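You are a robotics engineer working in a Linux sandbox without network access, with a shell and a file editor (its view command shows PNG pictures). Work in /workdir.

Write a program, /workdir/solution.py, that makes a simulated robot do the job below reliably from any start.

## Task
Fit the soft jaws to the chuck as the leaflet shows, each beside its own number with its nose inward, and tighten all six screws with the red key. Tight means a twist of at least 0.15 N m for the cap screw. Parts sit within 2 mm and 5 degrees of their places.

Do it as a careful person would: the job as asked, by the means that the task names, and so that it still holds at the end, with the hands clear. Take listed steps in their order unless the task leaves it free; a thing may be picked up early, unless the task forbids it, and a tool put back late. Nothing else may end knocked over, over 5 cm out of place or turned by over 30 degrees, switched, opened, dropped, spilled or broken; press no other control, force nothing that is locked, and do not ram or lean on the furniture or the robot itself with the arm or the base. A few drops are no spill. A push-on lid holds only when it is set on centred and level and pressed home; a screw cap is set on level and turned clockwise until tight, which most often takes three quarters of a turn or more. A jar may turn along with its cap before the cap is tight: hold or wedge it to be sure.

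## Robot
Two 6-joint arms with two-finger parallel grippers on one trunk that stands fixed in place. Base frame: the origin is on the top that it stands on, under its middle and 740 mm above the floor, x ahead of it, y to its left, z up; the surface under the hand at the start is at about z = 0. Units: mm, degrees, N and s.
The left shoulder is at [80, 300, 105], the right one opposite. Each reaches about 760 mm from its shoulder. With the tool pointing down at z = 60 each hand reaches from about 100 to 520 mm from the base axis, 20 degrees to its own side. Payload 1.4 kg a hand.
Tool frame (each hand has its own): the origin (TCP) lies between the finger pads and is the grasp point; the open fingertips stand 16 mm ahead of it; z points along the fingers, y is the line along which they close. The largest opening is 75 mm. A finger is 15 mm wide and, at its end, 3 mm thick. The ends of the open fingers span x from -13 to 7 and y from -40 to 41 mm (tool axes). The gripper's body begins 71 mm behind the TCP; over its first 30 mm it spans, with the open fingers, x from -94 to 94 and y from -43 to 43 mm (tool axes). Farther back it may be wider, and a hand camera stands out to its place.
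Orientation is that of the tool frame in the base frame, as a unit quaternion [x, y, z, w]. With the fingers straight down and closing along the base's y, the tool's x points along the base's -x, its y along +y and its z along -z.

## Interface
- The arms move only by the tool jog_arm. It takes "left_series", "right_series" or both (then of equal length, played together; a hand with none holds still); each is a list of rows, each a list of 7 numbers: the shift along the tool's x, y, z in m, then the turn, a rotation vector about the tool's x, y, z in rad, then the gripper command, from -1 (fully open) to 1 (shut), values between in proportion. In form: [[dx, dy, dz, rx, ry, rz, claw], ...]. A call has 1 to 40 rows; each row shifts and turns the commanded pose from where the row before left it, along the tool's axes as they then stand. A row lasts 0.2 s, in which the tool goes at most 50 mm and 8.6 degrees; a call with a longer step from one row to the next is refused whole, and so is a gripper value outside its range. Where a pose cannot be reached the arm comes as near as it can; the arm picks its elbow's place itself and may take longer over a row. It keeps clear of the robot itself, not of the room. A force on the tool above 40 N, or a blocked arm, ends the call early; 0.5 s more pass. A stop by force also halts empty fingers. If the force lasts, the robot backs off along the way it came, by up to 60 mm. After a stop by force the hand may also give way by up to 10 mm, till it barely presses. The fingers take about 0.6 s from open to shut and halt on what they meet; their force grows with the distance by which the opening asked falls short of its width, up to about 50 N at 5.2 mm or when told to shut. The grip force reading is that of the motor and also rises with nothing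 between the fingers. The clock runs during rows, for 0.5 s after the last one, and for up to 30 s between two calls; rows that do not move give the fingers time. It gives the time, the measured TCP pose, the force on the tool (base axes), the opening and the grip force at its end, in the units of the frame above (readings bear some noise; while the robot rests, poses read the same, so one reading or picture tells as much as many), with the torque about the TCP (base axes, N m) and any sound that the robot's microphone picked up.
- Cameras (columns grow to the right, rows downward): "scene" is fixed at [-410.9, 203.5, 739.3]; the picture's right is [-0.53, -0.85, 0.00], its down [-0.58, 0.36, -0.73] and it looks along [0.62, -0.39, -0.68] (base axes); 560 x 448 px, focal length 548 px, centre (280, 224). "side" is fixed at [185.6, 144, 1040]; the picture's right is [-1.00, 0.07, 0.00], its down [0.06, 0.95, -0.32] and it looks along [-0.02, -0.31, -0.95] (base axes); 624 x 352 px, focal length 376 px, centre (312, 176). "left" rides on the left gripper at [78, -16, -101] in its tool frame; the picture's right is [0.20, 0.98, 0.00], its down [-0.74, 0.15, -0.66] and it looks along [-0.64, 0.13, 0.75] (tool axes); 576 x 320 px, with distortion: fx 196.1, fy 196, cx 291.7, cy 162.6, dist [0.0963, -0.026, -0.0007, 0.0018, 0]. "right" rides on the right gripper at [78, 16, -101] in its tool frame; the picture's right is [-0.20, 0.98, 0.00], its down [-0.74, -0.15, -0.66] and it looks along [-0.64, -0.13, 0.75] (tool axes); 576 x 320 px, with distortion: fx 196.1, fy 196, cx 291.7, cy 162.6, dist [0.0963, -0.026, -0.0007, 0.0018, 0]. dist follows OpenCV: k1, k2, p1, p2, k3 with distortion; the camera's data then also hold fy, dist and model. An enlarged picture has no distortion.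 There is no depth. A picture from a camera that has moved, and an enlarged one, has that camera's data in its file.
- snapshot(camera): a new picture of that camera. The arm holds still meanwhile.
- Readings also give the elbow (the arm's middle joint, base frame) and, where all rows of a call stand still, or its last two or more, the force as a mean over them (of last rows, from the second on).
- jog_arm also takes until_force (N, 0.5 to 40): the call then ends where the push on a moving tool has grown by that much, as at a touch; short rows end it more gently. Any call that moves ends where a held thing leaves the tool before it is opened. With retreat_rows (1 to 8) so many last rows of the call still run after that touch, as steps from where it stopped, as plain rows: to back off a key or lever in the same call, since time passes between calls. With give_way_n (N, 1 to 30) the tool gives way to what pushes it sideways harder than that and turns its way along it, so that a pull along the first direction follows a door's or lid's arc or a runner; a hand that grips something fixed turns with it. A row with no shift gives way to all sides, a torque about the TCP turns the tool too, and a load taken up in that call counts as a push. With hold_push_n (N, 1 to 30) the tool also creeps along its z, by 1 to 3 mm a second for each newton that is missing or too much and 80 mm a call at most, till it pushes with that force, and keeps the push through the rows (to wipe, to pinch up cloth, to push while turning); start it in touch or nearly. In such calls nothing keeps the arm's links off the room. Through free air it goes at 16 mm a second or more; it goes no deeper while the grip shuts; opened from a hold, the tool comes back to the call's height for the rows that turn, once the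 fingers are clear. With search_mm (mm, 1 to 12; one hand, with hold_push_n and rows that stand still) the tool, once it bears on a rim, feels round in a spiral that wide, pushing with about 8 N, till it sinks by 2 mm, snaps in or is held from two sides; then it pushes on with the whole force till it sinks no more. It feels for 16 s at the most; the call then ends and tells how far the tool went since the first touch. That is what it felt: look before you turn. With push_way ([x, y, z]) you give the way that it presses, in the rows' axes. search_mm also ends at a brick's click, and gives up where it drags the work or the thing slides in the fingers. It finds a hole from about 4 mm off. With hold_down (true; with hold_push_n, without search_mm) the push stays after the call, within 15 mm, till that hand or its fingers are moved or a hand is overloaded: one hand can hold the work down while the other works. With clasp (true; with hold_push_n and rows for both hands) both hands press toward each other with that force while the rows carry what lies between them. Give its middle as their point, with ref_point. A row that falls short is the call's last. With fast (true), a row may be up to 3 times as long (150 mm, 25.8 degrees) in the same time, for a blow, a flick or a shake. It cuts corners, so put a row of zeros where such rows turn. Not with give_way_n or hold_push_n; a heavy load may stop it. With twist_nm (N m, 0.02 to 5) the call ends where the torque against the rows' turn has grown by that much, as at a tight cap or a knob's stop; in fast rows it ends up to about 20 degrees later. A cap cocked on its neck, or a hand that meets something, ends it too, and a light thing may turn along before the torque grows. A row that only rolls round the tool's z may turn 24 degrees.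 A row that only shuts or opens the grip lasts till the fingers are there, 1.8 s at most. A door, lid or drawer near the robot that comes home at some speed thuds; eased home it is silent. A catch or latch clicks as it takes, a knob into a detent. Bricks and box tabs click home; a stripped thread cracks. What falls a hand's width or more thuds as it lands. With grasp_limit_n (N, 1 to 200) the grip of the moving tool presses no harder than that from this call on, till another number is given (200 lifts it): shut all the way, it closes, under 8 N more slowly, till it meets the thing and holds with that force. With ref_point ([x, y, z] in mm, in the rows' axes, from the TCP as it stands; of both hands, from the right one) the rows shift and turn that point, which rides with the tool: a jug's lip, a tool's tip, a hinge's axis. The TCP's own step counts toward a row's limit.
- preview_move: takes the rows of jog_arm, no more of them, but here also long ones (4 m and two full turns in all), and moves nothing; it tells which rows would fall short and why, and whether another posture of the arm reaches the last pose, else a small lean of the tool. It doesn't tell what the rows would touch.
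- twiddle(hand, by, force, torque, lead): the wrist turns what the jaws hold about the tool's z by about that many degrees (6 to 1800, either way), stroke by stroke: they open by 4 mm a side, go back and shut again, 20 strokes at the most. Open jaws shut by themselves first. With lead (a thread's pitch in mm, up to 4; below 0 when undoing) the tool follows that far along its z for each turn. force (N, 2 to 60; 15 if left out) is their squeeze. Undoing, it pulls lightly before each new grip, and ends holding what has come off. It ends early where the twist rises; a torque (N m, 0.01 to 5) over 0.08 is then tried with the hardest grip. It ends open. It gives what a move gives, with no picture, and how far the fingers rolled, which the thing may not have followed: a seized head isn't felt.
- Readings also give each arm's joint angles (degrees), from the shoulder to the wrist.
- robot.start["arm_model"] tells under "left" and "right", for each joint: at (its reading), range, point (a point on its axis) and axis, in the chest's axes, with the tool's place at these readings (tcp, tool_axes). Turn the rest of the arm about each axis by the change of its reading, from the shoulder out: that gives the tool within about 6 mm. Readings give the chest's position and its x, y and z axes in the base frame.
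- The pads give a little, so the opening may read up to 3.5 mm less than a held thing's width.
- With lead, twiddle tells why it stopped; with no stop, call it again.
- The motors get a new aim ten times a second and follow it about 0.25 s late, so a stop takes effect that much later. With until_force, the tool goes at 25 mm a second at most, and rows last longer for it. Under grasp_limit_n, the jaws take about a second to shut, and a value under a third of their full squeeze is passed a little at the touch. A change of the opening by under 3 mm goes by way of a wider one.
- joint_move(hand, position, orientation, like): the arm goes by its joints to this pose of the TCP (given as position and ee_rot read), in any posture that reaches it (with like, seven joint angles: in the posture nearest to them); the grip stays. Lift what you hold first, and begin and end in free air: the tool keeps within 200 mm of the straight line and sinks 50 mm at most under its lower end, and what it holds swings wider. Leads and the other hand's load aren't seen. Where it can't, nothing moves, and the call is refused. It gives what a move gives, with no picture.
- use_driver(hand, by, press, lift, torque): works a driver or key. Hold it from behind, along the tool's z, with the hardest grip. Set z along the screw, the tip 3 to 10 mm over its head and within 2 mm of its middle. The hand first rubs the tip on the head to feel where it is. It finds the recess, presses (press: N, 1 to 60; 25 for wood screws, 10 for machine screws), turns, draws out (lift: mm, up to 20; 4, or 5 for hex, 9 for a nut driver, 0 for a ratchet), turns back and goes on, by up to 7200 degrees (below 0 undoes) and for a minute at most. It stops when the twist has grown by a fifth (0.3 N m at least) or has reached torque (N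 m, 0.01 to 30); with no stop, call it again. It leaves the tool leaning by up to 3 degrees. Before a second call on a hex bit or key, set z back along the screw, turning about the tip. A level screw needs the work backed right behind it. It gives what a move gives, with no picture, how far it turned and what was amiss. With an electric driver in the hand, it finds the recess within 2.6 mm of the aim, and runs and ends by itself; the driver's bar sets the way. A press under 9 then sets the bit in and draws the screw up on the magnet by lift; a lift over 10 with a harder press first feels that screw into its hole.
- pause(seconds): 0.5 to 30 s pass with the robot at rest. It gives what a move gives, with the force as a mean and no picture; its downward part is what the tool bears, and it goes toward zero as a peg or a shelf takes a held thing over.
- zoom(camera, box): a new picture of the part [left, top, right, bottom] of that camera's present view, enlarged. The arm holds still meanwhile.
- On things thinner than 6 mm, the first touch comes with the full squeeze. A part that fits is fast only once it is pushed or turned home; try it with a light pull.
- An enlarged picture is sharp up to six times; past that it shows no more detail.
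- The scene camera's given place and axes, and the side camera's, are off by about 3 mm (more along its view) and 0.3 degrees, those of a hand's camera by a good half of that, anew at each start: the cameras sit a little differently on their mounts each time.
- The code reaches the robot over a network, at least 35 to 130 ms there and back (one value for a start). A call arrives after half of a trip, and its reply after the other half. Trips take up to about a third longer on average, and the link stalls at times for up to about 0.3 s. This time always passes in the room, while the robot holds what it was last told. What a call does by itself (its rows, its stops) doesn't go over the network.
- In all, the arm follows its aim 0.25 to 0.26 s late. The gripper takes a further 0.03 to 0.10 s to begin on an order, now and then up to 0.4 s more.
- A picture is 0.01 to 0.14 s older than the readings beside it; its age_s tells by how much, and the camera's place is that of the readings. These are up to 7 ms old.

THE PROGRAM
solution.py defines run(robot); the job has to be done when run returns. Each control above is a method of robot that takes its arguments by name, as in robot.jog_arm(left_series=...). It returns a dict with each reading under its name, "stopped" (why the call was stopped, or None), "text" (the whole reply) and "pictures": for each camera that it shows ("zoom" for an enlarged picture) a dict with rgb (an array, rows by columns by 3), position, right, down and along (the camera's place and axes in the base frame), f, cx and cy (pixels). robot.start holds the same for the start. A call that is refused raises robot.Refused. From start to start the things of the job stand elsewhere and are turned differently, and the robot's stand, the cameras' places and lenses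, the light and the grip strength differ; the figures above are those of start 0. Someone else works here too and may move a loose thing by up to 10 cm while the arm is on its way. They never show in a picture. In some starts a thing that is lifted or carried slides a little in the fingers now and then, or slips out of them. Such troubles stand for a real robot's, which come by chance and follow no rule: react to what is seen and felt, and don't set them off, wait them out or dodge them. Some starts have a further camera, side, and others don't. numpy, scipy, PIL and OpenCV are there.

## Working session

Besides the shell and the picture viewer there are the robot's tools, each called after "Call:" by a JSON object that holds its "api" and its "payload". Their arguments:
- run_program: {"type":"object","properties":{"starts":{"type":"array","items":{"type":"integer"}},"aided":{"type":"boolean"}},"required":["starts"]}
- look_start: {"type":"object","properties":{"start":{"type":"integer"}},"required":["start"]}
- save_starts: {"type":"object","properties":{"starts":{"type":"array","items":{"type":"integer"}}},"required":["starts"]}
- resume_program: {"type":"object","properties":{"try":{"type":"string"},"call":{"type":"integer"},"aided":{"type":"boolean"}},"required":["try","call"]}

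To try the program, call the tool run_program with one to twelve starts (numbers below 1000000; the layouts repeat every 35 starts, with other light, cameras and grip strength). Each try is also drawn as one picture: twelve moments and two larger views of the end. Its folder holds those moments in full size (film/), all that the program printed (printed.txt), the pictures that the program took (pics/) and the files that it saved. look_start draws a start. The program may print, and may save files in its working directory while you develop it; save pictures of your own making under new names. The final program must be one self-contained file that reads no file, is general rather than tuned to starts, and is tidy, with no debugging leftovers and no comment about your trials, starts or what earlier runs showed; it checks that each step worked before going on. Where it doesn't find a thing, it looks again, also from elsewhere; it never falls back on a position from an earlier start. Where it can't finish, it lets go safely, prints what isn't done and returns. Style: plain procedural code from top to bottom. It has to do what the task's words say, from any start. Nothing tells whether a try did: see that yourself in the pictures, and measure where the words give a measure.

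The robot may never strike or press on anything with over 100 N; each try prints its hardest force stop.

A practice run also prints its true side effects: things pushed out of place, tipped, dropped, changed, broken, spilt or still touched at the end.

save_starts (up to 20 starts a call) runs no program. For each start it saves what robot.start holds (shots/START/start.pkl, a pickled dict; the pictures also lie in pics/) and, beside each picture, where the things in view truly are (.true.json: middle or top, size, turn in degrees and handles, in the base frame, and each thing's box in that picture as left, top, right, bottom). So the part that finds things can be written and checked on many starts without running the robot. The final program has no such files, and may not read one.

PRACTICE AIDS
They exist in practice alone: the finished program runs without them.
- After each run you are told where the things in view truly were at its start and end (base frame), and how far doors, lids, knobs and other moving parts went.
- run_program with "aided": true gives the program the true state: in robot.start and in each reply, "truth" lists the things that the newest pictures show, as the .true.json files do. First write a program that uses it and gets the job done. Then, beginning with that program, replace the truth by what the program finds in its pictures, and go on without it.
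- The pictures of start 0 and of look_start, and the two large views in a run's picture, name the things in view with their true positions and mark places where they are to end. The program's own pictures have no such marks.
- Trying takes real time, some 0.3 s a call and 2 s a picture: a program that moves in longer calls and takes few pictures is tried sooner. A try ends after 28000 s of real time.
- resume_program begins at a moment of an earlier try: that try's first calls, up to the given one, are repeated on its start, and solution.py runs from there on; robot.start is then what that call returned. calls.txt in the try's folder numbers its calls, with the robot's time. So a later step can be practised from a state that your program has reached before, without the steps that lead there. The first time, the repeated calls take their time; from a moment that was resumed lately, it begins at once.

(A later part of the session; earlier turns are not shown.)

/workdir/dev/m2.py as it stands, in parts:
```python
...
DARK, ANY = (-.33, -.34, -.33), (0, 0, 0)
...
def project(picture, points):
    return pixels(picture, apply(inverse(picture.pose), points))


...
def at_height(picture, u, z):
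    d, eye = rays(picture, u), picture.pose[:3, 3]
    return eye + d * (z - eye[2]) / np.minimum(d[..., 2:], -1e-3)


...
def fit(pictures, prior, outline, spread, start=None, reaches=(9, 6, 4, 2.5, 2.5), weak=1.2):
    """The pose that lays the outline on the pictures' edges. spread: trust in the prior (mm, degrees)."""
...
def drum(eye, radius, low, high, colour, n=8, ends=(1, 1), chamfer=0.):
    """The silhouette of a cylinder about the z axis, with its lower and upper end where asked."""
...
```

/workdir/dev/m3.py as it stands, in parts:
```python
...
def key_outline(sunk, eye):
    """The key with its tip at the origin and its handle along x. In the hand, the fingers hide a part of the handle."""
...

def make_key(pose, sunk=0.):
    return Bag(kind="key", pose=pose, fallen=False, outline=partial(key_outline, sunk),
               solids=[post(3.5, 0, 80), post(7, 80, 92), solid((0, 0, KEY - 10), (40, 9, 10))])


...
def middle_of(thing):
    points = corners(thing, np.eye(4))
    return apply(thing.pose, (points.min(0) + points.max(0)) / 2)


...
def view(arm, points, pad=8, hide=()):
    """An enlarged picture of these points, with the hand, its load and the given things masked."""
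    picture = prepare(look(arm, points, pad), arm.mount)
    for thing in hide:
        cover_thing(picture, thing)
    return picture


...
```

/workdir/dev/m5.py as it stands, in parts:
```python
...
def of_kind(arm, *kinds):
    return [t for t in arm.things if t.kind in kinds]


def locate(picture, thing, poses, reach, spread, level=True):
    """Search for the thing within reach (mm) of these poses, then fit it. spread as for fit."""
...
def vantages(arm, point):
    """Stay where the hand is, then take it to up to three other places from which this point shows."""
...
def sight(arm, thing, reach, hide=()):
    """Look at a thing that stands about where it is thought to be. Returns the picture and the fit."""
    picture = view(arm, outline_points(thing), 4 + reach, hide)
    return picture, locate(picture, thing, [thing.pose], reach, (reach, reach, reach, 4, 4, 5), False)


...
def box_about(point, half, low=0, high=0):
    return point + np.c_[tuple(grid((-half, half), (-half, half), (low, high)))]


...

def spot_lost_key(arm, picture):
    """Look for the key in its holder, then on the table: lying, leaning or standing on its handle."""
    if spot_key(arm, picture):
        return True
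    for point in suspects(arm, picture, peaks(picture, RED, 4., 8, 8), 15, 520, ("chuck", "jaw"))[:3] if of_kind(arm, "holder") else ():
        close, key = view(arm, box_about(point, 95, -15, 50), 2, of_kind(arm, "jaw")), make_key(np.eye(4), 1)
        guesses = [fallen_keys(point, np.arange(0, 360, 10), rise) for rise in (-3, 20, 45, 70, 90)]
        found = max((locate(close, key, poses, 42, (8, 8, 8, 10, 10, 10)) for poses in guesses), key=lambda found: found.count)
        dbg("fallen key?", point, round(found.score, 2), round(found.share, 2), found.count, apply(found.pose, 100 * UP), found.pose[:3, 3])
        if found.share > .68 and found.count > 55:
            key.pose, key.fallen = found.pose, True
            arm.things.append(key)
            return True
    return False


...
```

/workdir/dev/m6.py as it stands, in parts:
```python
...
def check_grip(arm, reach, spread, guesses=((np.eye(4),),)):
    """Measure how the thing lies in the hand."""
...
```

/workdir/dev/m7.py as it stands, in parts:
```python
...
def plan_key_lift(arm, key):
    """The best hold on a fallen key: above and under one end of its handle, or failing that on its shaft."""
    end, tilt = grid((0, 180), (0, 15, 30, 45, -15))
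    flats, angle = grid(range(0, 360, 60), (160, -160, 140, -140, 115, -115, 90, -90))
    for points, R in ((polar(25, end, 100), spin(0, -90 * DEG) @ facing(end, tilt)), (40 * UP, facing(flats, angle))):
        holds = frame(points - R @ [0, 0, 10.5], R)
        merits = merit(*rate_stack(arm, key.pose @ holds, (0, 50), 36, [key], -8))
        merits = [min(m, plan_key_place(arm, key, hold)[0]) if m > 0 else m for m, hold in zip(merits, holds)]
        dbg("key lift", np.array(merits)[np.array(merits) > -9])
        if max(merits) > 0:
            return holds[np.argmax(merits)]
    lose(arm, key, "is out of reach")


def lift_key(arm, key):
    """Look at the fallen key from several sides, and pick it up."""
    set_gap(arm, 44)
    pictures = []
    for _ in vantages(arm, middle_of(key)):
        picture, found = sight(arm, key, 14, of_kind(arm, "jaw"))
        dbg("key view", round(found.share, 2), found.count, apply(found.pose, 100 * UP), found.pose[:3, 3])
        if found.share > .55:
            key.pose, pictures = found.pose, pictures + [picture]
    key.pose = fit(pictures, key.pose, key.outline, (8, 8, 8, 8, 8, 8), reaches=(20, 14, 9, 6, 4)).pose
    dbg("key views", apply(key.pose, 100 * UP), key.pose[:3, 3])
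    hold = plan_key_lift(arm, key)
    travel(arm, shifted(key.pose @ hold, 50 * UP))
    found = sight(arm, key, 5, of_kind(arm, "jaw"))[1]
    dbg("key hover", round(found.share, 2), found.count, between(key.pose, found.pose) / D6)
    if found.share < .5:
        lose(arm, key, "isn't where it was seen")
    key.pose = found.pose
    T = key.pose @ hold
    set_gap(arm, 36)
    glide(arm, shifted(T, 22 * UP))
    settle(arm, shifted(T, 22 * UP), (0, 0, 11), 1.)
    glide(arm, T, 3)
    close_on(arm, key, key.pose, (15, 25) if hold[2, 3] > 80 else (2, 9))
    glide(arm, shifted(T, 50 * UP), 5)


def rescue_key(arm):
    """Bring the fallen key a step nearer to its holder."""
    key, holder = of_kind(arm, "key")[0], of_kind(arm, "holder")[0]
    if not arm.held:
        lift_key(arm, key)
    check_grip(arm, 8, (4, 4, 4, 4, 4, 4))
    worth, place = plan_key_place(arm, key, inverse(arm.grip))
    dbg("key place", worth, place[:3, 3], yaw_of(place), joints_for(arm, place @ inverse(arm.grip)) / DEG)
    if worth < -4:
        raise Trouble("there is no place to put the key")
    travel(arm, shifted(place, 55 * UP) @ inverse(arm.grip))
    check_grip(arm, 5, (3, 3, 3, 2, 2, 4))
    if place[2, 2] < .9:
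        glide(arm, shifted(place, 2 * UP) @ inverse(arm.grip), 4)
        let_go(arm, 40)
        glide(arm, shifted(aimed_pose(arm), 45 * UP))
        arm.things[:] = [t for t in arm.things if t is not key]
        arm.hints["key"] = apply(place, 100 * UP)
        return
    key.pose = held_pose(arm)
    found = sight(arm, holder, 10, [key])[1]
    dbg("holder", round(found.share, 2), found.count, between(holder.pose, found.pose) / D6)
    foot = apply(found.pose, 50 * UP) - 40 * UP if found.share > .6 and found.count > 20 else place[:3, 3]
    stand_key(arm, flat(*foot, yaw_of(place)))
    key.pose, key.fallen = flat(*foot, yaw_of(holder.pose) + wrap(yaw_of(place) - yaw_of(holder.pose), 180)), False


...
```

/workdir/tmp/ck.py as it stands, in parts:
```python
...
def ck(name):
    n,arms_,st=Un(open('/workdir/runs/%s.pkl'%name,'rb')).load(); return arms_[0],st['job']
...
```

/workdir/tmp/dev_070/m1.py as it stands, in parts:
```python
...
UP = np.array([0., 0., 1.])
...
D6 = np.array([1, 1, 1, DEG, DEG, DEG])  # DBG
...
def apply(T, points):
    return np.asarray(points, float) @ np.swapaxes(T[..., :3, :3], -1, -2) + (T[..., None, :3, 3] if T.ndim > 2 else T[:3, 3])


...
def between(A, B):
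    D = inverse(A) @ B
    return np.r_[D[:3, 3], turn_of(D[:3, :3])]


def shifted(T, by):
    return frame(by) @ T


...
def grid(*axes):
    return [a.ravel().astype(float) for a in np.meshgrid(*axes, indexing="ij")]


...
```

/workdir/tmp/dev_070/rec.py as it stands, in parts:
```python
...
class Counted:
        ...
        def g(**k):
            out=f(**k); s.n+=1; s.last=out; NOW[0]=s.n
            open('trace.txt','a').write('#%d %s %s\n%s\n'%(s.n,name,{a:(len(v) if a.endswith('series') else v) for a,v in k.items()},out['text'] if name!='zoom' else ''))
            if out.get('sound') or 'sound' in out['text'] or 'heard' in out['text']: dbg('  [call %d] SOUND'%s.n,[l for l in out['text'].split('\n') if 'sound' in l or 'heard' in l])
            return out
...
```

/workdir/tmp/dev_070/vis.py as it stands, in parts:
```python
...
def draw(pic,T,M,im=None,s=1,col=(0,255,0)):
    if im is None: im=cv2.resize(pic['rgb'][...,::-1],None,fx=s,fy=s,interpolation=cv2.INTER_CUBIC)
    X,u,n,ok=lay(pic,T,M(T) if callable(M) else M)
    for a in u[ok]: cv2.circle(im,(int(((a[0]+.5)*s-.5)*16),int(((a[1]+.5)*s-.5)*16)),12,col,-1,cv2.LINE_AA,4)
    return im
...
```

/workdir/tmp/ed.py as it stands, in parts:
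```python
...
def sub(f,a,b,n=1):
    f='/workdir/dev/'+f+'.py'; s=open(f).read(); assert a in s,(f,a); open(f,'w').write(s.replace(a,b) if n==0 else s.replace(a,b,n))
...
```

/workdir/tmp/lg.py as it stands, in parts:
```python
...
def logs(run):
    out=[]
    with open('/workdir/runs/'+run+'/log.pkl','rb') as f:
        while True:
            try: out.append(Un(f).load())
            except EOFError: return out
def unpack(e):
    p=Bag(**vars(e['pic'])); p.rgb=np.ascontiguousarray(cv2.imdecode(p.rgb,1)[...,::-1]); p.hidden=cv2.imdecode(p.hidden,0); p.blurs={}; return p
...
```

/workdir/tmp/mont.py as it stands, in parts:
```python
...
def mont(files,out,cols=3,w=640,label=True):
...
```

View /workdir/tmp/a.jpg

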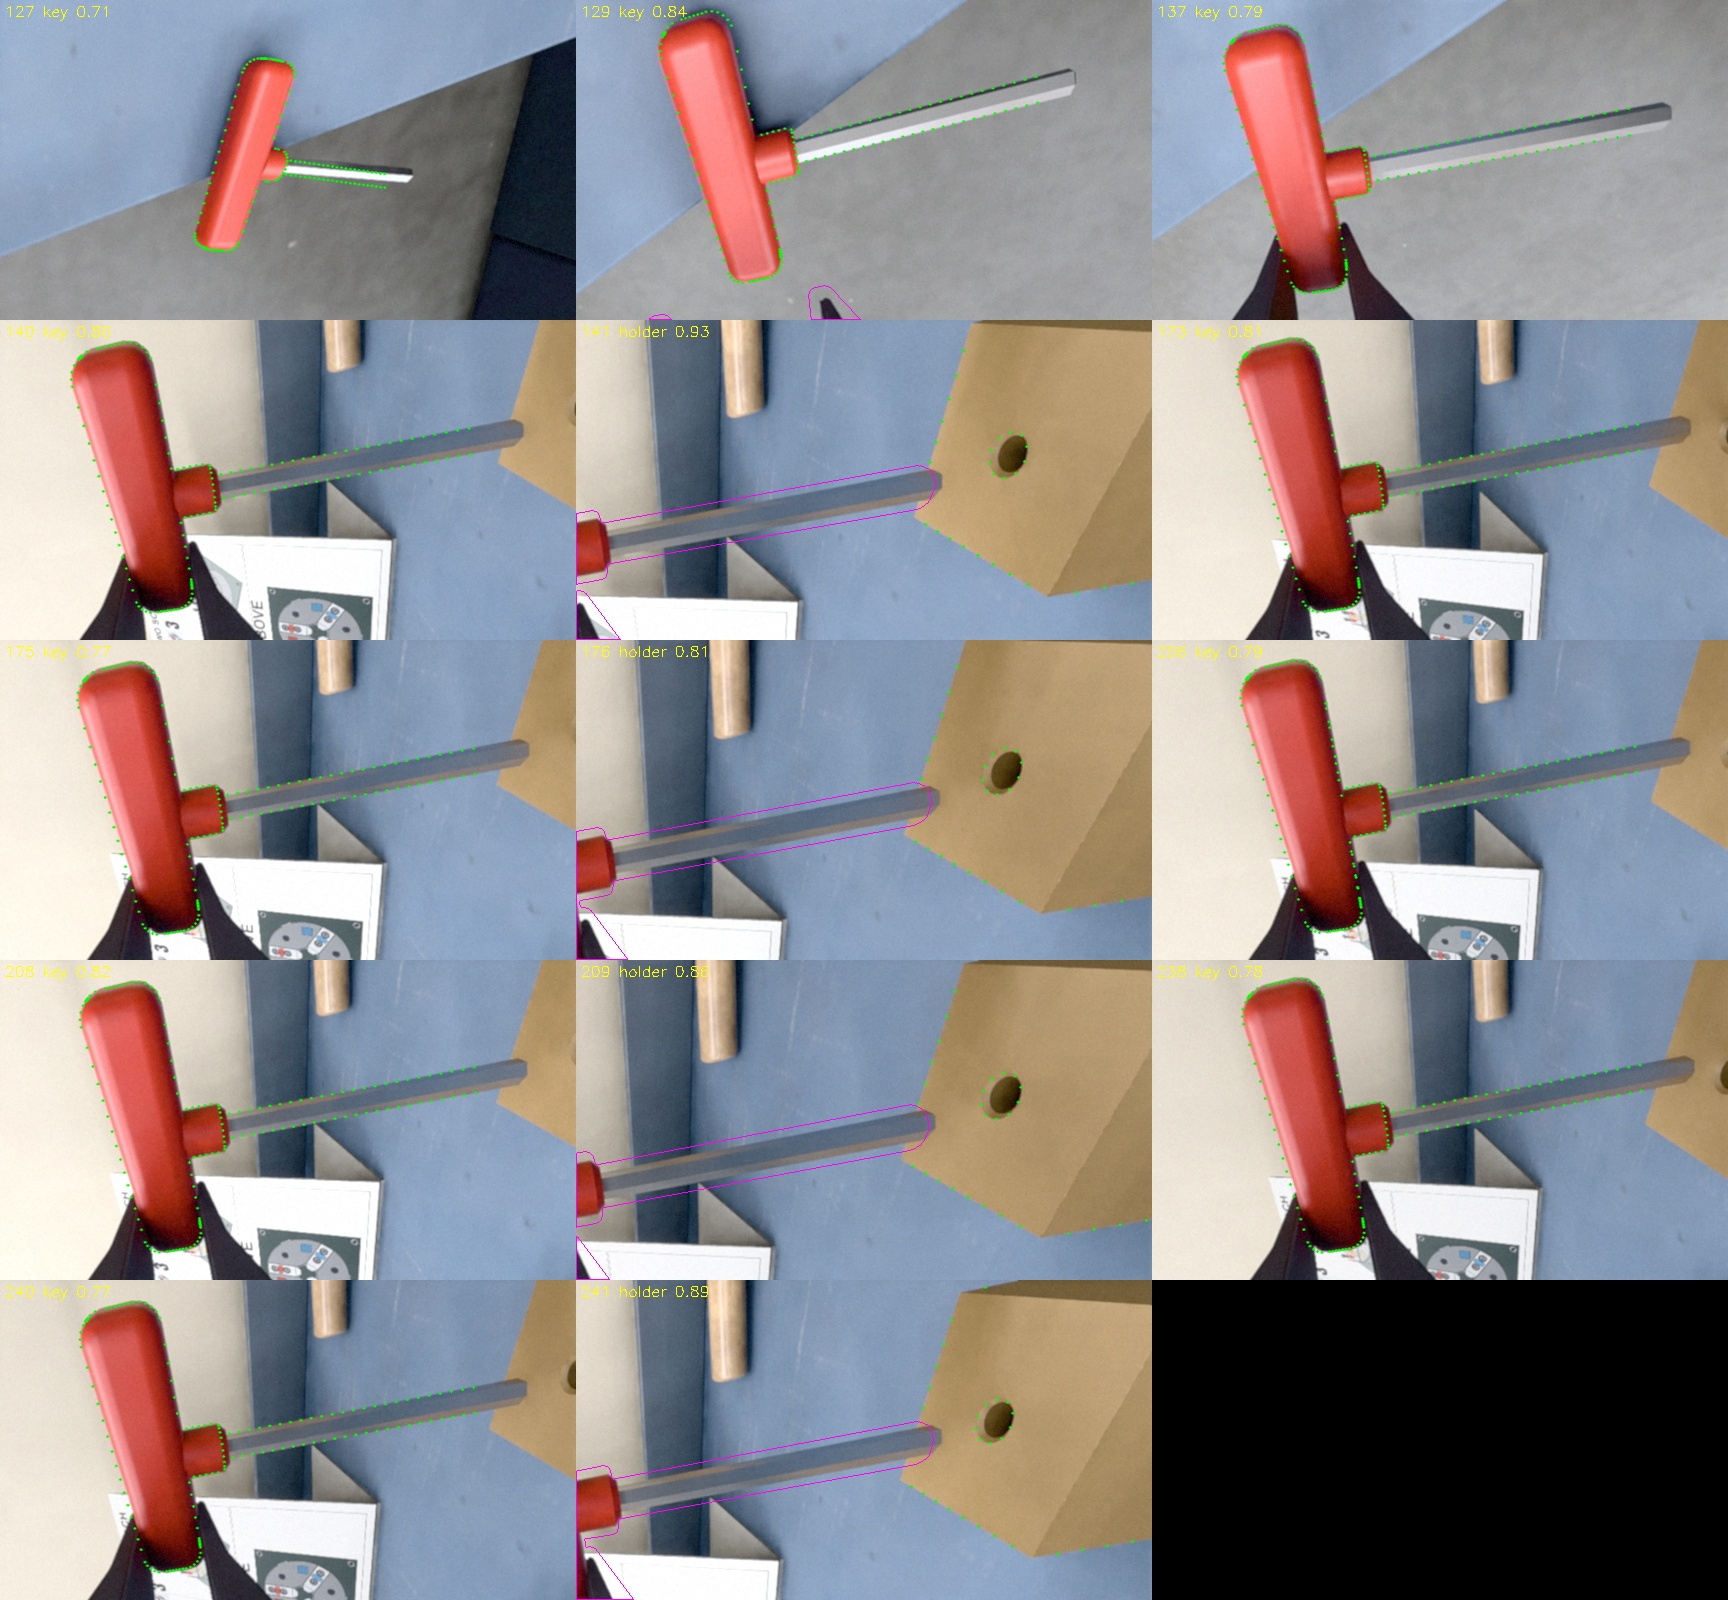

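```bash
cd /workdir/tmp; sed -n '/^def drum/,/^def /p' ../dev/m2.py; cat > z9.py <<'EOF'
from ed import *
sub('m3','''def make_key(pose, sunk=0.):''','''def fallen_key_outline(eye):
    """The whole key, down to its tip."""
    return np.vstack([key_outline(1, eye), drum(eye, 3.1, 0, 4, ANY, 1, (1, 0), .5)])


def make_key(pose, sunk=0.):''')
sub('m5','''        close, key = view(arm, box_about(point, 95, -15, 50), 2, of_kind(arm, "jaw")), make_key(np.eye(4), 1)
''','''        close, key = view(arm, box_about(point, 95, -15, 50), 2, of_kind(arm, "jaw")), make_key(np.eye(4))
        key.outline, key.fallen = fallen_key_outline, True
''')
sub('m5','''            key.pose, key.fallen = found.pose, True
''','''            key.pose = above_table(close, found.pose)
''')
sub('m5','''def spot_lost_key(arm, picture):''','''def above_table(picture, pose):
    """A fallen key's pose, brought nearer along the line of sight if its handle would lie too low."""
    handle = apply(pose, 100 * UP)
    return shifted(pose, at_height(picture, project(picture, handle), max(handle[2], 8)) - handle)


def spot_lost_key(arm, picture):''')
sub('m7','for _ in vantages(arm, middle_of(key)):','for _ in vantages(arm, middle_of(key) * [1, 1, 0] + 55 * UP):')
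sub('m7','''            key.pose, pictures = found.pose, pictures + [picture]
    key.pose = fit(pictures, key.pose, key.outline, (8, 8, 8, 8, 8, 8), reaches=(20, 14, 9, 6, 4)).pose
''','''            key.pose, pictures = above_table(picture, found.pose), pictures + [picture]
    key.pose = above_table(picture, fit(pictures, key.pose, key.outline, (8, 8, 8, 8, 8, 8), reaches=(20, 14, 9, 6, 4)).pose)
''')
sub('m7','''    found = sight(arm, key, 5, of_kind(arm, "jaw"))[1]
''','''    picture, found = sight(arm, key, 6, of_kind(arm, "jaw"))
''')
sub('m7','''    key.pose = found.pose
    T = key.pose @ hold
''','''    key.pose = above_table(picture, found.pose)
    T = key.pose @ hold
''')
sub('m7','''    end, tilt = grid((0, 180), (0, 15, 30, 45, -15))
    flats, angle = grid(range(0, 360, 60), (160, -160, 140, -140, 115, -115, 90, -90))''','''    end, tilt = grid((0, 180), (0, 15, 30, 40, 50, -15))
    flats, angle = grid(range(30, 360, 60), (160, -160, 140, -140, 125, 110, -115, 90, -90, -70, -55, -40))''')
sub('m7','''    check_grip(arm, 8, (4, 4, 4, 4, 4, 4))
''','''    check_grip(arm, 10, (8, 8, 4, 5, 5, 5))
''')
sub('m7','''    check_grip(arm, 5, (3, 3, 3, 2, 2, 4))
''','''    check_grip(arm, 5, (8, 8, 4, 5, 5, 5))
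''')
EOF
python z9.py; cat > z10.py <<'EOF'
from ck import *
import m7
L=[e for e in logs('071_start101') if e['call']>135 and e['tag']=='key']
ims=[]
for e in L[:6]:
    p=unpack(e); k=make_key(e['pose']); k.outline=fallen_key_outline
    f=locate(p,k,[e['pose']],10,(8,8,4,5,5,5),False); g=locate(p,k,[f.pose],5,(8,8,4,5,5,5),False)
    print(e['call'],round(f.share,2),between(e['pose'],f.pose)/D6,between(e['pose'],g.pose)/D6,g.doubt)
    ims.append(draw(p,[(g.pose,k.outline)],gamma=.75))
mont(ims[:3],'/workdir/tmp/a.jpg',3,576)
for run,s in (('116',2),('96',2),('87',2),('69',2)):
    A,job=ck('071_start%s/s%d'%(run,s)); key=of_kind(A,'key')[0]; A.daring=0
    key.pose=shifted(key.pose,(9-apply(key.pose,100*UP)[2])*UP); m7.dbg=lambda *a:print(run,*a)
    try: plan_key_lift(A,key)
    except Trouble as t: print(t)
EOF
python z10.py
```

```text
def drum(eye, radius, low, high, colour, n=8, ends=(1, 1), chamfer=0.):
    """The silhouette of a cylinder about the z axis, with its lower and upper end where asked."""
    toward = np.arctan2(eye[1], eye[0]) / DEG
    rows = [barrel(eye, radius, low, high, colour, n)]
    for z, wanted, near in ((low, ends[0], eye[2] > low), (high, ends[1], eye[2] < high)):
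        if wanted:
            middle = toward + (0 if near else 180)
            rows.append(ring((0, 0, z), radius - chamfer, colour, 10, middle - 75, middle + 75, (0, 0, 0)))
    return np.vstack(rows)


def unless_overlapped(rows, eye, inside):
137 0.79 [-0.5   1.07 -0.04  0.72  0.32  0.29] [-0.5   1.07 -0.04  0.74  0.33  0.32] [0.09 0.19 0.08 0.25 0.08 0.51]
140 0.75 [ 0.16 -0.37  0.02 -0.29 -0.12 -0.1 ] [ 0.14 -0.33  0.02 -0.26 -0.11 -0.07] [0.15 0.35 0.06 0.3  0.11 0.52]
173 0.76 [ 0.3  -0.63  0.05 -0.43 -0.2  -0.13] [ 0.2  -0.42  0.04 -0.27 -0.12 -0.05] [0.21 0.5  0.06 0.38 0.14 0.51]
175 0.72 [ 0.08 -0.16  0.01 -0.11 -0.05 -0.  ] [ 0.08 -0.15  0.01 -0.11 -0.06  0.02] [0.18 0.44 0.06 0.35 0.12 0.53]
206 0.74 [-0.03  0.03 -0.02 -0.01  0.01  0.08] [-0.02  0.01 -0.01 -0.02  0.01  0.09] [0.18 0.45 0.06 0.35 0.12 0.57]
208 0.74 [ 0.2  -0.47  0.04 -0.33 -0.12  0.04] [ 0.16 -0.37  0.05 -0.23 -0.08  0.11] [0.17 0.41 0.06 0.33 0.12 0.53]
116 key lift []
116 key lift []
the key is out of reach
96 key lift []
96 key lift []
the key is out of reach
87 key lift []
87 key lift []
the key is out of reach
69 key lift []
69 key lift []
the key is out of reach
```

View /workdir/tmp/a.jpg

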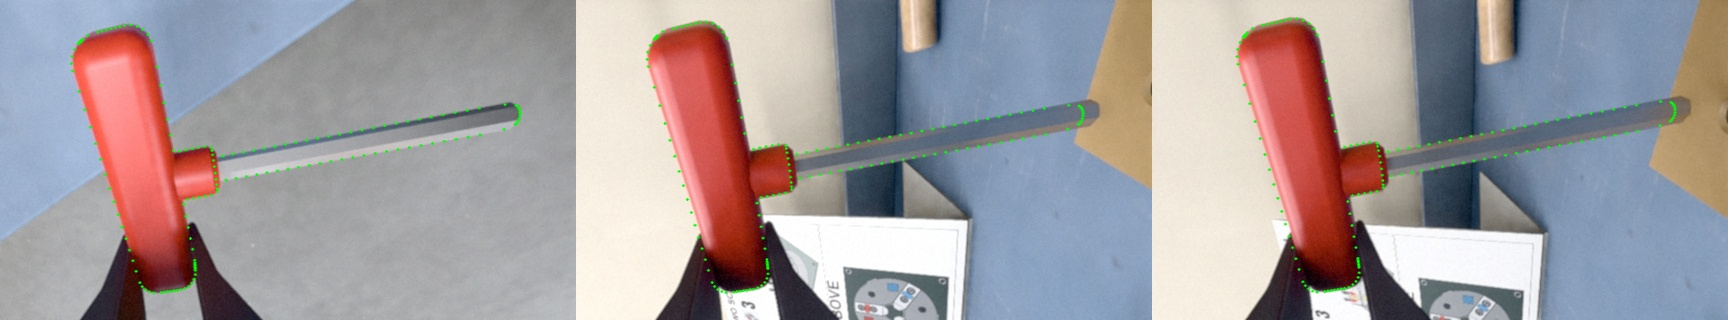

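```bash
cd /workdir; ls; ls tmp | head -80; wc -l dev/*.py solution.py tmp/clean_070.py
```

```text
dev
pics
runs
shots
solution.py
start0
tmp
a.jpg
b.jpg
build.py
c1.py
c2.py
cal.py
cal2.py
cal3.py
cal5.pkl
cal5b.pkl
ck.py
clean.py
clean_070.py
dbg.txt
dev_029
dev_034
dev_035
dev_041
dev_042
dev_050
dev_055
dev_059
dev_065
dev_066
dev_070
e1.py
e10.py
e11.py
e12.py
e13.py
e14.py
e15.py
e2.py
e3.py
e4.py
e5.py
e6.py
e7.py
e8.py
e9.py
ed.py
f1.py
f2.py
f3.py
f4.py
f5.py
fake.py
fr.py
g1.py
g2.py
g3.py
g4.py
g5.py
g6.py
g7.py
g8.py
g9.py
grip.py
h1.py
h2.py
h3.py
h4.py
h5.py
h6.py
h7.py
jawpics.pkl
jawres.pkl
jm.py
k1.py
k10.py
k11.py
k12.py
k2.py
k3.py
k4.py
k5.py
k6.py
k7.py
k8.py
k9.py
    25 dev/ba.py
    58 dev/base.py
    37 dev/dbg.py
    38 dev/kin.py
   285 dev/m1.py
   130 dev/m10.py
   247 dev/m2.py
   211 dev/m3.py
   240 dev/m4.py
   464 dev/m5.py
   116 dev/m6.py
   366 dev/m7.py
   208 dev/m8.py
   240 dev/m9.py
    59 dev/rec.py
   101 dev/vis.py
    82 dev/x1.py
  2580 solution.py
  2312 tmp/clean_070.py
  7799 total
```

```bash
cd /workdir; cat dev/m7.py
```

```text
from m6 import *

# ---------------------------------------------------------------- the key

PROUD, PITCH = 6.5, 1.25
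WORK_TILT, BLIND_TILT = 35., 62.


def mouth_of(hole):
    return apply(hole.jaw.pose, (hole.x, 0, 30))


def key_hold(tilt):
    """The tool's pose in the key's frame when the fingers hold its handle, at this angle to its shaft."""
    R = facing(0 * tilt, tilt)
    return frame([-12, 0, 99] - R @ [0, 0, -6], R)


def key_tilt(arm):
    return np.arctan2(arm.grip[2, 0], -arm.grip[2, 2]) / DEG


def creep_of(arm):
    """How far the key's handle has worked its way out of its place between the fingers."""
    return apply(key_hold(key_tilt(arm)) @ arm.grip, 100 * UP) - 100 * UP


def swivelled(arm, tilts):
    """The tool's poses in the held key's frame, were the key to turn between the fingers to these tilts."""
    return shifted(key_hold(tilts), (inverse(arm.grip) - key_hold(key_tilt(arm)))[:3, 3])


def key_slips(shifts, leans):
    """Ways in which the key's handle can shift and turn between the fingers."""
    x, lean = grid(shifts, leans)
    return frame(np.c_[x, 0 * x, 0 * x] + 100 * UP, spin(1, lean * DEG)) @ frame(-100 * UP)


def check_key(arm):
    """Measure how the key lies in the hand, in pictures of its handle and its tip. Returns the latter.

    Past BLIND_TILT the tip is out of the camera's sight, and only a close fit is believed.
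    """
    key, spread = arm.held, (5, 2, 5, 1, 5, 1)
    for enough in (.82, .55):
        pose = held_pose(arm)
        handle, tip = (prepare(look(arm, points)) for points in (apply(pose, np.c_[tuple(grid((-40, 40), (-9, 9), (82, 110)))]), box_about(pose[:3, 3], 22)))
        found = locate(handle, key, pose @ key_slips(0, range(-6, 7, 3)), 4, spread, False)
        found = fit([handle, tip], found.pose, key.outline, spread, reaches=(5, 3, 2.5, 2.5))
        dbg("      key", round(found.share, 2), found.count, between(pose, found.pose) / D6, "gap", arm.gap)
        if found.share > enough:
            key.pose, arm.grip = found.pose, inverse(true_pose(arm)) @ found.pose
        if found.share > enough or key_tilt(arm) > BLIND_TILT:
            break
        check_grip(arm, 20, (15, 2, 15, 1, 15, 1), [key_slips((-10, 0, 10), lean) for lean in range(-15, 16, 3)])
    return tip


def take_key(arm, key):
    """Hold the key deep between the fingers, along its handle, and draw it out."""
    yaw, tilt = grid((0, -8, 8, -16, 16), np.arange(WORK_TILT, 76, 5))
    holds, turns = key_hold(tilt), frame(R=spin(2, yaw * DEG))
    merits = merit(*rate_stack(arm, key.pose @ turns @ holds, (0, 25, 55), 44, [key]), (12, 10)) - tilt / 60 - np.abs(yaw) / 40
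    best = np.argmax(merits)
    if merits[best] < -5:
        raise Trouble("the key is out of reach")
    set_gap(arm, 44)
    travel(arm, shifted(key.pose @ turns[best] @ holds[best] @ frame((0, 0, -50)), 25 * UP))
    found = sight(arm, key, 16)[1]
    dbg("key hover", yaw[best], tilt[best], found.share, found.count, between(key.pose, found.pose) / D6, found.doubt)
    if found.share < .55:
        lose(arm, key, "isn't where it was seen")
    key.pose, key.home = (flat(*apply(found.pose, z * UP) - z * UP, yaw_of(found.pose)) @ turns[best] for z in (90, 40))
    key.outline, key.astray = make_key(key.pose).outline, False
    T = key.pose @ holds[best]
    glide(arm, shifted(T, 8 * UP) @ frame((0, 0, -30)))
    heed(arm, .6)
    glide(arm, T, 5)
    close_on(arm, key, key.pose, (14, 21))
    glide(arm, shifted(T, 55 * UP), 5)
    check_key(arm)


def swivel_key(arm, tilt):
    """Change the key's angle to the fingers: grip it lightly and lever its shaft against a jaw's side."""
    back, holds = np.sign(key_tilt(arm) - tilt), swivelled(arm, np.linspace(key_tilt(arm), tilt, 9))
    levering = shifted(holds, np.linspace(0, -12 * back - 2, 9)[:, None] * [1, 0, 0])
    walls = np.array([jaw.pose @ flat(-4, side * 16.4, 6, 90 * side * back + a) for jaw in of_kind(arm, "jaw") for side in (-1, 1) for a in (0, -12, 12)])
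    merits = np.min([merit(*rate_stack(arm, walls @ hold, (0, 45), 18, []), (15, 10)) for hold in levering[[0, -1]]], 0) - (np.arange(len(walls)) % 3 > 0) / 4
    if merits.max() < -5:
        raise Trouble("there is no room to swivel the key")
    wall = walls[np.argmax(merits)]
    clear = wall @ frame((8 * back, 0, 0))
    travel(arm, shifted(clear, 45 * UP) @ holds[0])
    glide(arm, clear @ holds[0], 6)
    glide(arm, wall @ holds[0], 3)
    play(arm, [arm.aim] * 3, grasp_limit_n=10)
    follow(arm, joints_for(arm, wall @ levering))
    play(arm, [arm.aim] * 3, grasp_limit_n=200)
    arm.grip = inverse(holds[-1])
    glide(arm, clear @ holds[-1], 5)
    glide(arm, shifted(clear, 45 * UP) @ holds[-1])
    check_key(arm)
    dbg("swivel", merits.max(), tilt, key_tilt(arm))


def feel_in(arm, mouth, yaw):
    """Feel the level beside the mouth of a hole, then set the tip down here and there about it, till it goes in."""
    beside = mouth - polar(13 * np.sign(wrap(bearing_of(arm, mouth) - yaw)), yaw + 90)
    steer(arm, [station(beside + z * UP, yaw, max(0, min(4, 1 - z / 2))) for z in (13, 13, 10, 7, 4, 1, -2, -5, -8, -11, -14, -14)])
    short = mouth[2] - tip_of(arm)[2]
    dbg("   level", spin(2, -yaw * DEG) @ (tip_of(arm) - beside))
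    if short > 15:
        return False
    arm.grip = arm.grip @ frame(short * UP)
    for k in range(24):
        spot = mouth + spin(2, yaw * DEG) @ (polar(np.sqrt(k), 137.5 * k) * [1.6, 1.1, 0])
        steer(arm, straight(arm, mouth[2] + 5, yaw) + [station(spot + z * UP, yaw, push) for z, push in ((5, 0), (5, 0), (3, 0), (1, 1), (0, 4), (-1, 8), (-2, 8), (-2, 8))])
        dbg("   feel", k, spin(2, -yaw * DEG) @ (tip_of(arm) - mouth))
        if goes_on_down(arm, mouth[2], yaw):
            return True
    return False


def put_key(arm):
    """Swivel the key so far that the arm reaches its holder, and stand it there. After a miss, measure it anew first."""
    key, home = arm.held, arm.held.home
    if key.astray and key_tilt(arm) > BLIND_TILT:
        swivel_key(arm, WORK_TILT)
    key.astray, tilts = True, np.r_[key_tilt(arm), np.arange(45, 83, 2.5)]
    merits = merit(*rate_stack(arm, home @ swivelled(arm, tilts), (0, 25, 55), 44, []), (16, 8)) - tilts / 60
    if merits[0] < merits.max() - .45:
        swivel_key(arm, tilts[np.argmax(merits)])
    travel(arm, shifted(home, 55 * UP) @ inverse(arm.grip))
    check_key(arm)
    stand_key(arm, home)


def stand_key(arm, home):
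    """Feel the key into the holder under it, let go and see that it stands."""
    key, yaw, foot = arm.held, yaw_of(home), home[:3, 3]
    settle(arm, shifted(home, 53 * UP) @ inverse(arm.grip), arm.grip[:3, 3])
    if not feel_in(arm, foot + 40 * UP, yaw):
        steer(arm, straight(arm, foot[2] + 55, yaw))
        raise Trouble("the key doesn't find its holder")
    steer(arm, straight(arm, foot[2] + .5, yaw))
    dbg("key down", tip_of(arm) - foot)
    if tip_of(arm)[2] > foot[2] + 12:
        steer(arm, straight(arm, foot[2] + 55, yaw))
        raise Trouble("the key sticks in its holder")
    key.outline = make_key(home, 36).outline
    let_go(arm, 44)
    glide(arm, shifted(aimed_pose(arm) @ frame((0, 0, -50)), 25 * UP))
    found = sight(arm, key, 12)[1]
    dbg("key home", found.share, found.count)
    if found.share < .55:
        lose(arm, key, "doesn't stand in its holder")


def plan_key_place(arm, key, hold):
    """Where to bring a fallen key so held, as (merit, pose): held by its handle, to its holder; else to the open table."""
    holder = of_kind(arm, "holder")[0]
    if hold[2, 3] > 80:
        turns = np.add(*grid((0, 180), range(-50, 51, 10)))
        poses = holder.pose @ frame(10 * UP, spin(2, turns * DEG))
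        awkward = np.abs(wrap(turns, 180)) / 60 + 9 * (np.abs(wrap(yaw_of(holder.pose) + turns - bearing_of(arm, holder.pose[:3, 3]), 180)) > 50)
    else:
        spots, (k, turns, rise) = open_spots(arm, key), grid(range(4), range(0, 360, 20), (0, 25, 45))
        poses = fallen_keys(spots[k.astype(int)], bearing_of(arm, spots.T)[k.astype(int)] + turns, rise)
        beads = apply(poses, np.array([[0., 0, 0], [0, 0, 50], [-40, 0, 100], [40, 0, 100]])) * [1, 1, 0]
        awkward = np.abs(np.cos(turns * DEG)) / 2 + rise / 150 + 1 - np.minimum(distance(beads, [t for t in arm.things if t is not key]).min(1) / 45, 1)
    merits = merit(*rate_stack(arm, poses @ hold, (0, 55), 40, [key, holder], -8))
    best = np.argmax(merits - awkward)
    return merits[best] - awkward[best] / 2, poses[best]


def plan_key_lift(arm, key):
    """The best hold on a fallen key: above and under one end of its handle, or failing that on its shaft."""
    end, tilt = grid((0, 180), (0, 15, 30, 40, 50, -15))
    flats, angle = grid(range(30, 360, 60), (160, -160, 140, -140, 125, 110, -115, 90, -90, -70, -55, -40))
    for points, R in ((polar(25, end, 100), spin(0, -90 * DEG) @ facing(end, tilt)), (40 * UP, facing(flats, angle))):
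        holds = frame(points - R @ [0, 0, 10.5], R)
        merits = merit(*rate_stack(arm, key.pose @ holds, (0, 50), 36, [key], -8))
        merits = [min(m, plan_key_place(arm, key, hold)[0]) if m > 0 else m for m, hold in zip(merits, holds)]
        dbg("key lift", np.array(merits)[np.array(merits) > -9])
        if max(merits) > 0:
            return holds[np.argmax(merits)]
    lose(arm, key, "is out of reach")


def lift_key(arm, key):
    """Look at the fallen key from several sides, and pick it up."""
    set_gap(arm, 44)
    pictures = []
    for _ in vantages(arm, middle_of(key) * [1, 1, 0] + 55 * UP):
        picture, found = sight(arm, key, 14, of_kind(arm, "jaw"))
        dbg("key view", round(found.share, 2), found.count, apply(found.pose, 100 * UP), found.pose[:3, 3])
        if found.share > .55:
            key.pose, pictures = above_table(picture, found.pose), pictures + [picture]
    key.pose = above_table(picture, fit(pictures, key.pose, key.outline, (8, 8, 8, 8, 8, 8), reaches=(20, 14, 9, 6, 4)).pose)
    dbg("key views", apply(key.pose, 100 * UP), key.pose[:3, 3])
    hold = plan_key_lift(arm, key)
    travel(arm, shifted(key.pose @ hold, 50 * UP))
    picture, found = sight(arm, key, 6, of_kind(arm, "jaw"))
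    dbg("key hover", round(found.share, 2), found.count, between(key.pose, found.pose) / D6)
    if found.share < .5:
        lose(arm, key, "isn't where it was seen")
    key.pose = above_table(picture, found.pose)
    T = key.pose @ hold
    set_gap(arm, 36)
    glide(arm, shifted(T, 22 * UP))
    settle(arm, shifted(T, 22 * UP), (0, 0, 11), 1.)
    glide(arm, T, 3)
    close_on(arm, key, key.pose, (15, 25) if hold[2, 3] > 80 else (2, 9))
    glide(arm, shifted(T, 50 * UP), 5)


def rescue_key(arm):
    """Bring the fallen key a step nearer to its holder."""
    key, holder = of_kind(arm, "key")[0], of_kind(arm, "holder")[0]
    if not arm.held:
        lift_key(arm, key)
    check_grip(arm, 10, (8, 8, 4, 5, 5, 5))
    worth, place = plan_key_place(arm, key, inverse(arm.grip))
    dbg("key place", worth, place[:3, 3], yaw_of(place), joints_for(arm, place @ inverse(arm.grip)) / DEG)
    if worth < -4:
        raise Trouble("there is no place to put the key")
    travel(arm, shifted(place, 55 * UP) @ inverse(arm.grip))
    check_grip(arm, 5, (8, 8, 4, 5, 5, 5))
    if place[2, 2] < .9:
        glide(arm, shifted(place, 2 * UP) @ inverse(arm.grip), 4)
        let_go(arm, 40)
        glide(arm, shifted(aimed_pose(arm), 45 * UP))
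        arm.things[:] = [t for t in arm.things if t is not key]
        arm.hints["key"] = apply(place, 100 * UP)
        return
    key.pose = held_pose(arm)
    found = sight(arm, holder, 10, [key])[1]
    dbg("holder", round(found.share, 2), found.count, between(holder.pose, found.pose) / D6)
    foot = apply(found.pose, 50 * UP) - 40 * UP if found.share > .6 and found.count > 20 else place[:3, 3]
    stand_key(arm, flat(*foot, yaw_of(place)))
    key.pose, key.fallen = flat(*foot, yaw_of(holder.pose) + wrap(yaw_of(place) - yaw_of(holder.pose), 180)), False


def plan_strokes(arm, head):
    """The yaws between which the arm can turn the key on this screw; at the end it may lean a little."""
    yaws = bearing_of(arm, head) + np.arange(-80, 81)
    poses = frame(head, spin(2, yaws * DEG)) @ shifted(key_hold(WORK_TILT), creep_of(arm) * [-1, 0, 0])
    spare = room(joints_for(arm, poses))
    free = clearance(arm, joints_for(arm, shifted(poses, -8 * UP)), None, of_kind(arm, "jaw", "screw"), False)
    for n in (120, 70):
        merits = [min(spare[i] + .5, spare[i - n:i].min() + 2.5, free[i - n:i + 1].min() - 3) for i in range(n, len(yaws))]
        dbg("plan strokes", n, max(merits))
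        if max(merits) > 0:
            start = yaws[n + np.argmax(np.minimum(merits, 9) - np.abs(np.arange(len(merits)) - len(merits) / 2) / 100)]
            return start, start - n
    raise Trouble("there is no room to turn the key")


def twist_on(arm):
    """The torque that the key's tip meets."""
    force, moment = (np.array(arm.reading[arm.hand + name], float) for name in ("_ft_force", "_moment"))
    return (moment + np.cross((true_pose(arm)[:3, 3] - tip_of(arm)) / 1000, force))[2]


def head_of(hole, jaw_pose):
    return apply(jaw_pose, (hole.x, 0, 30 + PROUD - min(hole.turned * PITCH / 360, 5)))


def sight_head(arm, hole):
    """Look at the key and the jaw. Returns where the top of the screw's head is."""
    picture = check_key(arm)
    for thing in of_kind(arm, "screw", "key"):
        cover_thing(picture, thing, 1.)
    found = locate(picture, hole.jaw, [hole.jaw.pose], 7, (4, 4, 4, 1.5, 1.5, 2), False)
    dbg("      jaw", round(found.share, 2), found.count, spin(2, -yaw_of(held_pose(arm)) * DEG) @ (head_of(hole, found.pose) - head_of(hole, hole.jaw.pose)))
    return head_of(hole, found.pose if found.share > .65 and found.count > 12 else hole.jaw.pose)


def drag_in(arm, head, yaw, sweep):
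    """Drag the leaning tip over the head till its edge catches, turn it by sweep, and wag it upright till it drops."""
    spare = [room(joints_for(arm, station(head, yaw, 0, polar(lean, yaw))[0] @ inverse(arm.grip))) for lean in (7, -7)]
    ahead = yaw + 180 * (spare[0] < min(0, spare[1]))
    way, side = polar(1, ahead), polar(6, ahead + 90)
    steer(arm, [station(head - 1.5 * way + z * UP, yaw, 0, lean * way) for z, lean in ((5, 4), (4, 7), (3, 7))])
    heed(arm, .5)
    drag = [station(head + x * way, yaw, push, 7 * way) for x, push in ((-1.5, 3), (-1.5, 9), (1, 9), (4, 9), (7, 9), (10, 9), (12, 9))]
    stop = steer(arm, drag + [station(head + 7 * way, yaw - a, 9, 6 * way) for a in range(5, sweep + 1, 5)], twist_nm=.25)
    yaw = held_yaw(arm, yaw) + 3 if stop else yaw - sweep
    wag = [station(head + 7 * way + np.cos(a * DEG) * side, yaw + 3 * np.sin(a * DEG), 9, (6 - a / 105) * way) for a in range(0, 720, 90)]
    steer(arm, wag + [station(head + polar(1, 90 * i), yaw + a, 12) for i, a in enumerate((4, 4, -5, -5, 0))])


def find_socket(arm, hole, yaws):
    """Set the key into the screw, at the first of these yaws and sweeps that does it. Returns the key's yaw."""
    for k, (yaw, sweep) in enumerate(yaws):
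        now, above = held_yaw(arm, yaw), head_of(hole, hole.jaw.pose) + 6 * UP
        steer(arm, straight(arm, above[2], now) + swing(above, now, yaw, 8) + [station(above, yaw)])
        head = sight_head(arm, hole)
        drag_in(arm, head + k // 2 * polar(.6, arm.dice.uniform(0, 360)), yaw, sweep)
        x, y, z = tip_of(arm) - head
        dbg("   entry", k, sweep, spin(2, -yaw * DEG) @ (x, y, z), round(held_yaw(arm, yaw) - yaw))
        if np.hypot(x, y) < 4 and z < .15 * k - 3.3:
            hole.turned += sweep / 2
            return held_yaw(arm, yaw)
    steer(arm, straight(arm, head[2] + 15, held_yaw(arm, yaw)))
    raise Trouble("the key doesn't find a screw's socket")


def reseat_key(arm, yaw):
    """While the key stands in a socket, loosen the grip and push the fingers down to their place on its handle."""
    tip, hold = tip_of(arm), shifted(key_hold(WORK_TILT), creep_of(arm) * [-1, -1, 0])
    steer(arm, [station(tip, yaw, 4)] * 2)
    play(arm, [arm.aim] * 3, grasp_limit_n=1)
    arm.grip = inverse(hold)
    try:
        for push in range(4, 37, 4):
            steer(arm, [station(tip, yaw, push)] * 3)
            if tip_of(arm)[2] < tip[2] + 1.5:
                break
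        steer(arm, [station(tip, yaw, 2)] * 2)
    finally:
        play(arm, [arm.aim] * 3, grasp_limit_n=200)
    arm.grip = inverse(true_pose(arm)) @ frame(tip, held_pose(arm)[:3, :3])
    check_key(arm)
    dbg("   reseated", push, creep_of(arm), round(key_tilt(arm), 1))


def wring(arm, yaw, end):
    """Turn on by a little at a time, till the twist is well past what is asked."""
    tip = tip_of(arm)
    for more in (3, 6, 9, 12):
        if yaw - more > end - 4:
            steer(arm, [station(tip, yaw - more, 8)] * 2)
            dbg("   wring", more, round(twist_on(arm), 2))
            if more > 3 and twist_on(arm) > .34:
                steer(arm, [station(tip, held_yaw(arm, yaw) + 4)] * 2)
                return True
    return False


def tighten(arm, hole):
    """Turn one screw down in strokes till it is tight."""
    for _ in range(3):
        if abs(key_tilt(arm) - WORK_TILT) > 7:
            swivel_key(arm, WORK_TILT)
    start, end = plan_strokes(arm, head_of(hole, hole.jaw.pose))
    known, blind = [], [(start - 10, 60)] * 3 + [((start + end) / 2 + 30, 60)] * 4
    travel(arm, flat(*mouth_of(hole) + 24 * UP, start - 10) @ inverse(arm.grip))
    for _ in range(50):
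        first = find_socket(arm, hole, known + blind)
        dbg("      crept", creep_of(arm), round(key_tilt(arm), 1))
        if creep_of(arm)[2] < -3.5 or abs(key_tilt(arm) - WORK_TILT) > 4:
            reseat_key(arm, first)
        before = tip_of(arm)
        stop = first - end > 10 and steer(arm, swing(before, first, end, 7.5, 12), twist_nm=.25)
        last = held_yaw(arm, first)
        hole.turned += first - last
        dbg("   stroke", round(hole.turned), tip_of(arm) - before, round(last - end), round(twist_on(arm), 2), bool(stop))
        hole.tight = bool(stop) and wring(arm, last, end)
        if hole.tight or hole.turned > 2800:
            break
        known = [(last + 60 * ((start - last + 3) // 60), 0)]
    steer(arm, straight(arm, mouth_of(hole)[2] + 20, held_yaw(arm, first)))
    if not hole.tight:
        raise Trouble("a screw doesn't get tight")
```

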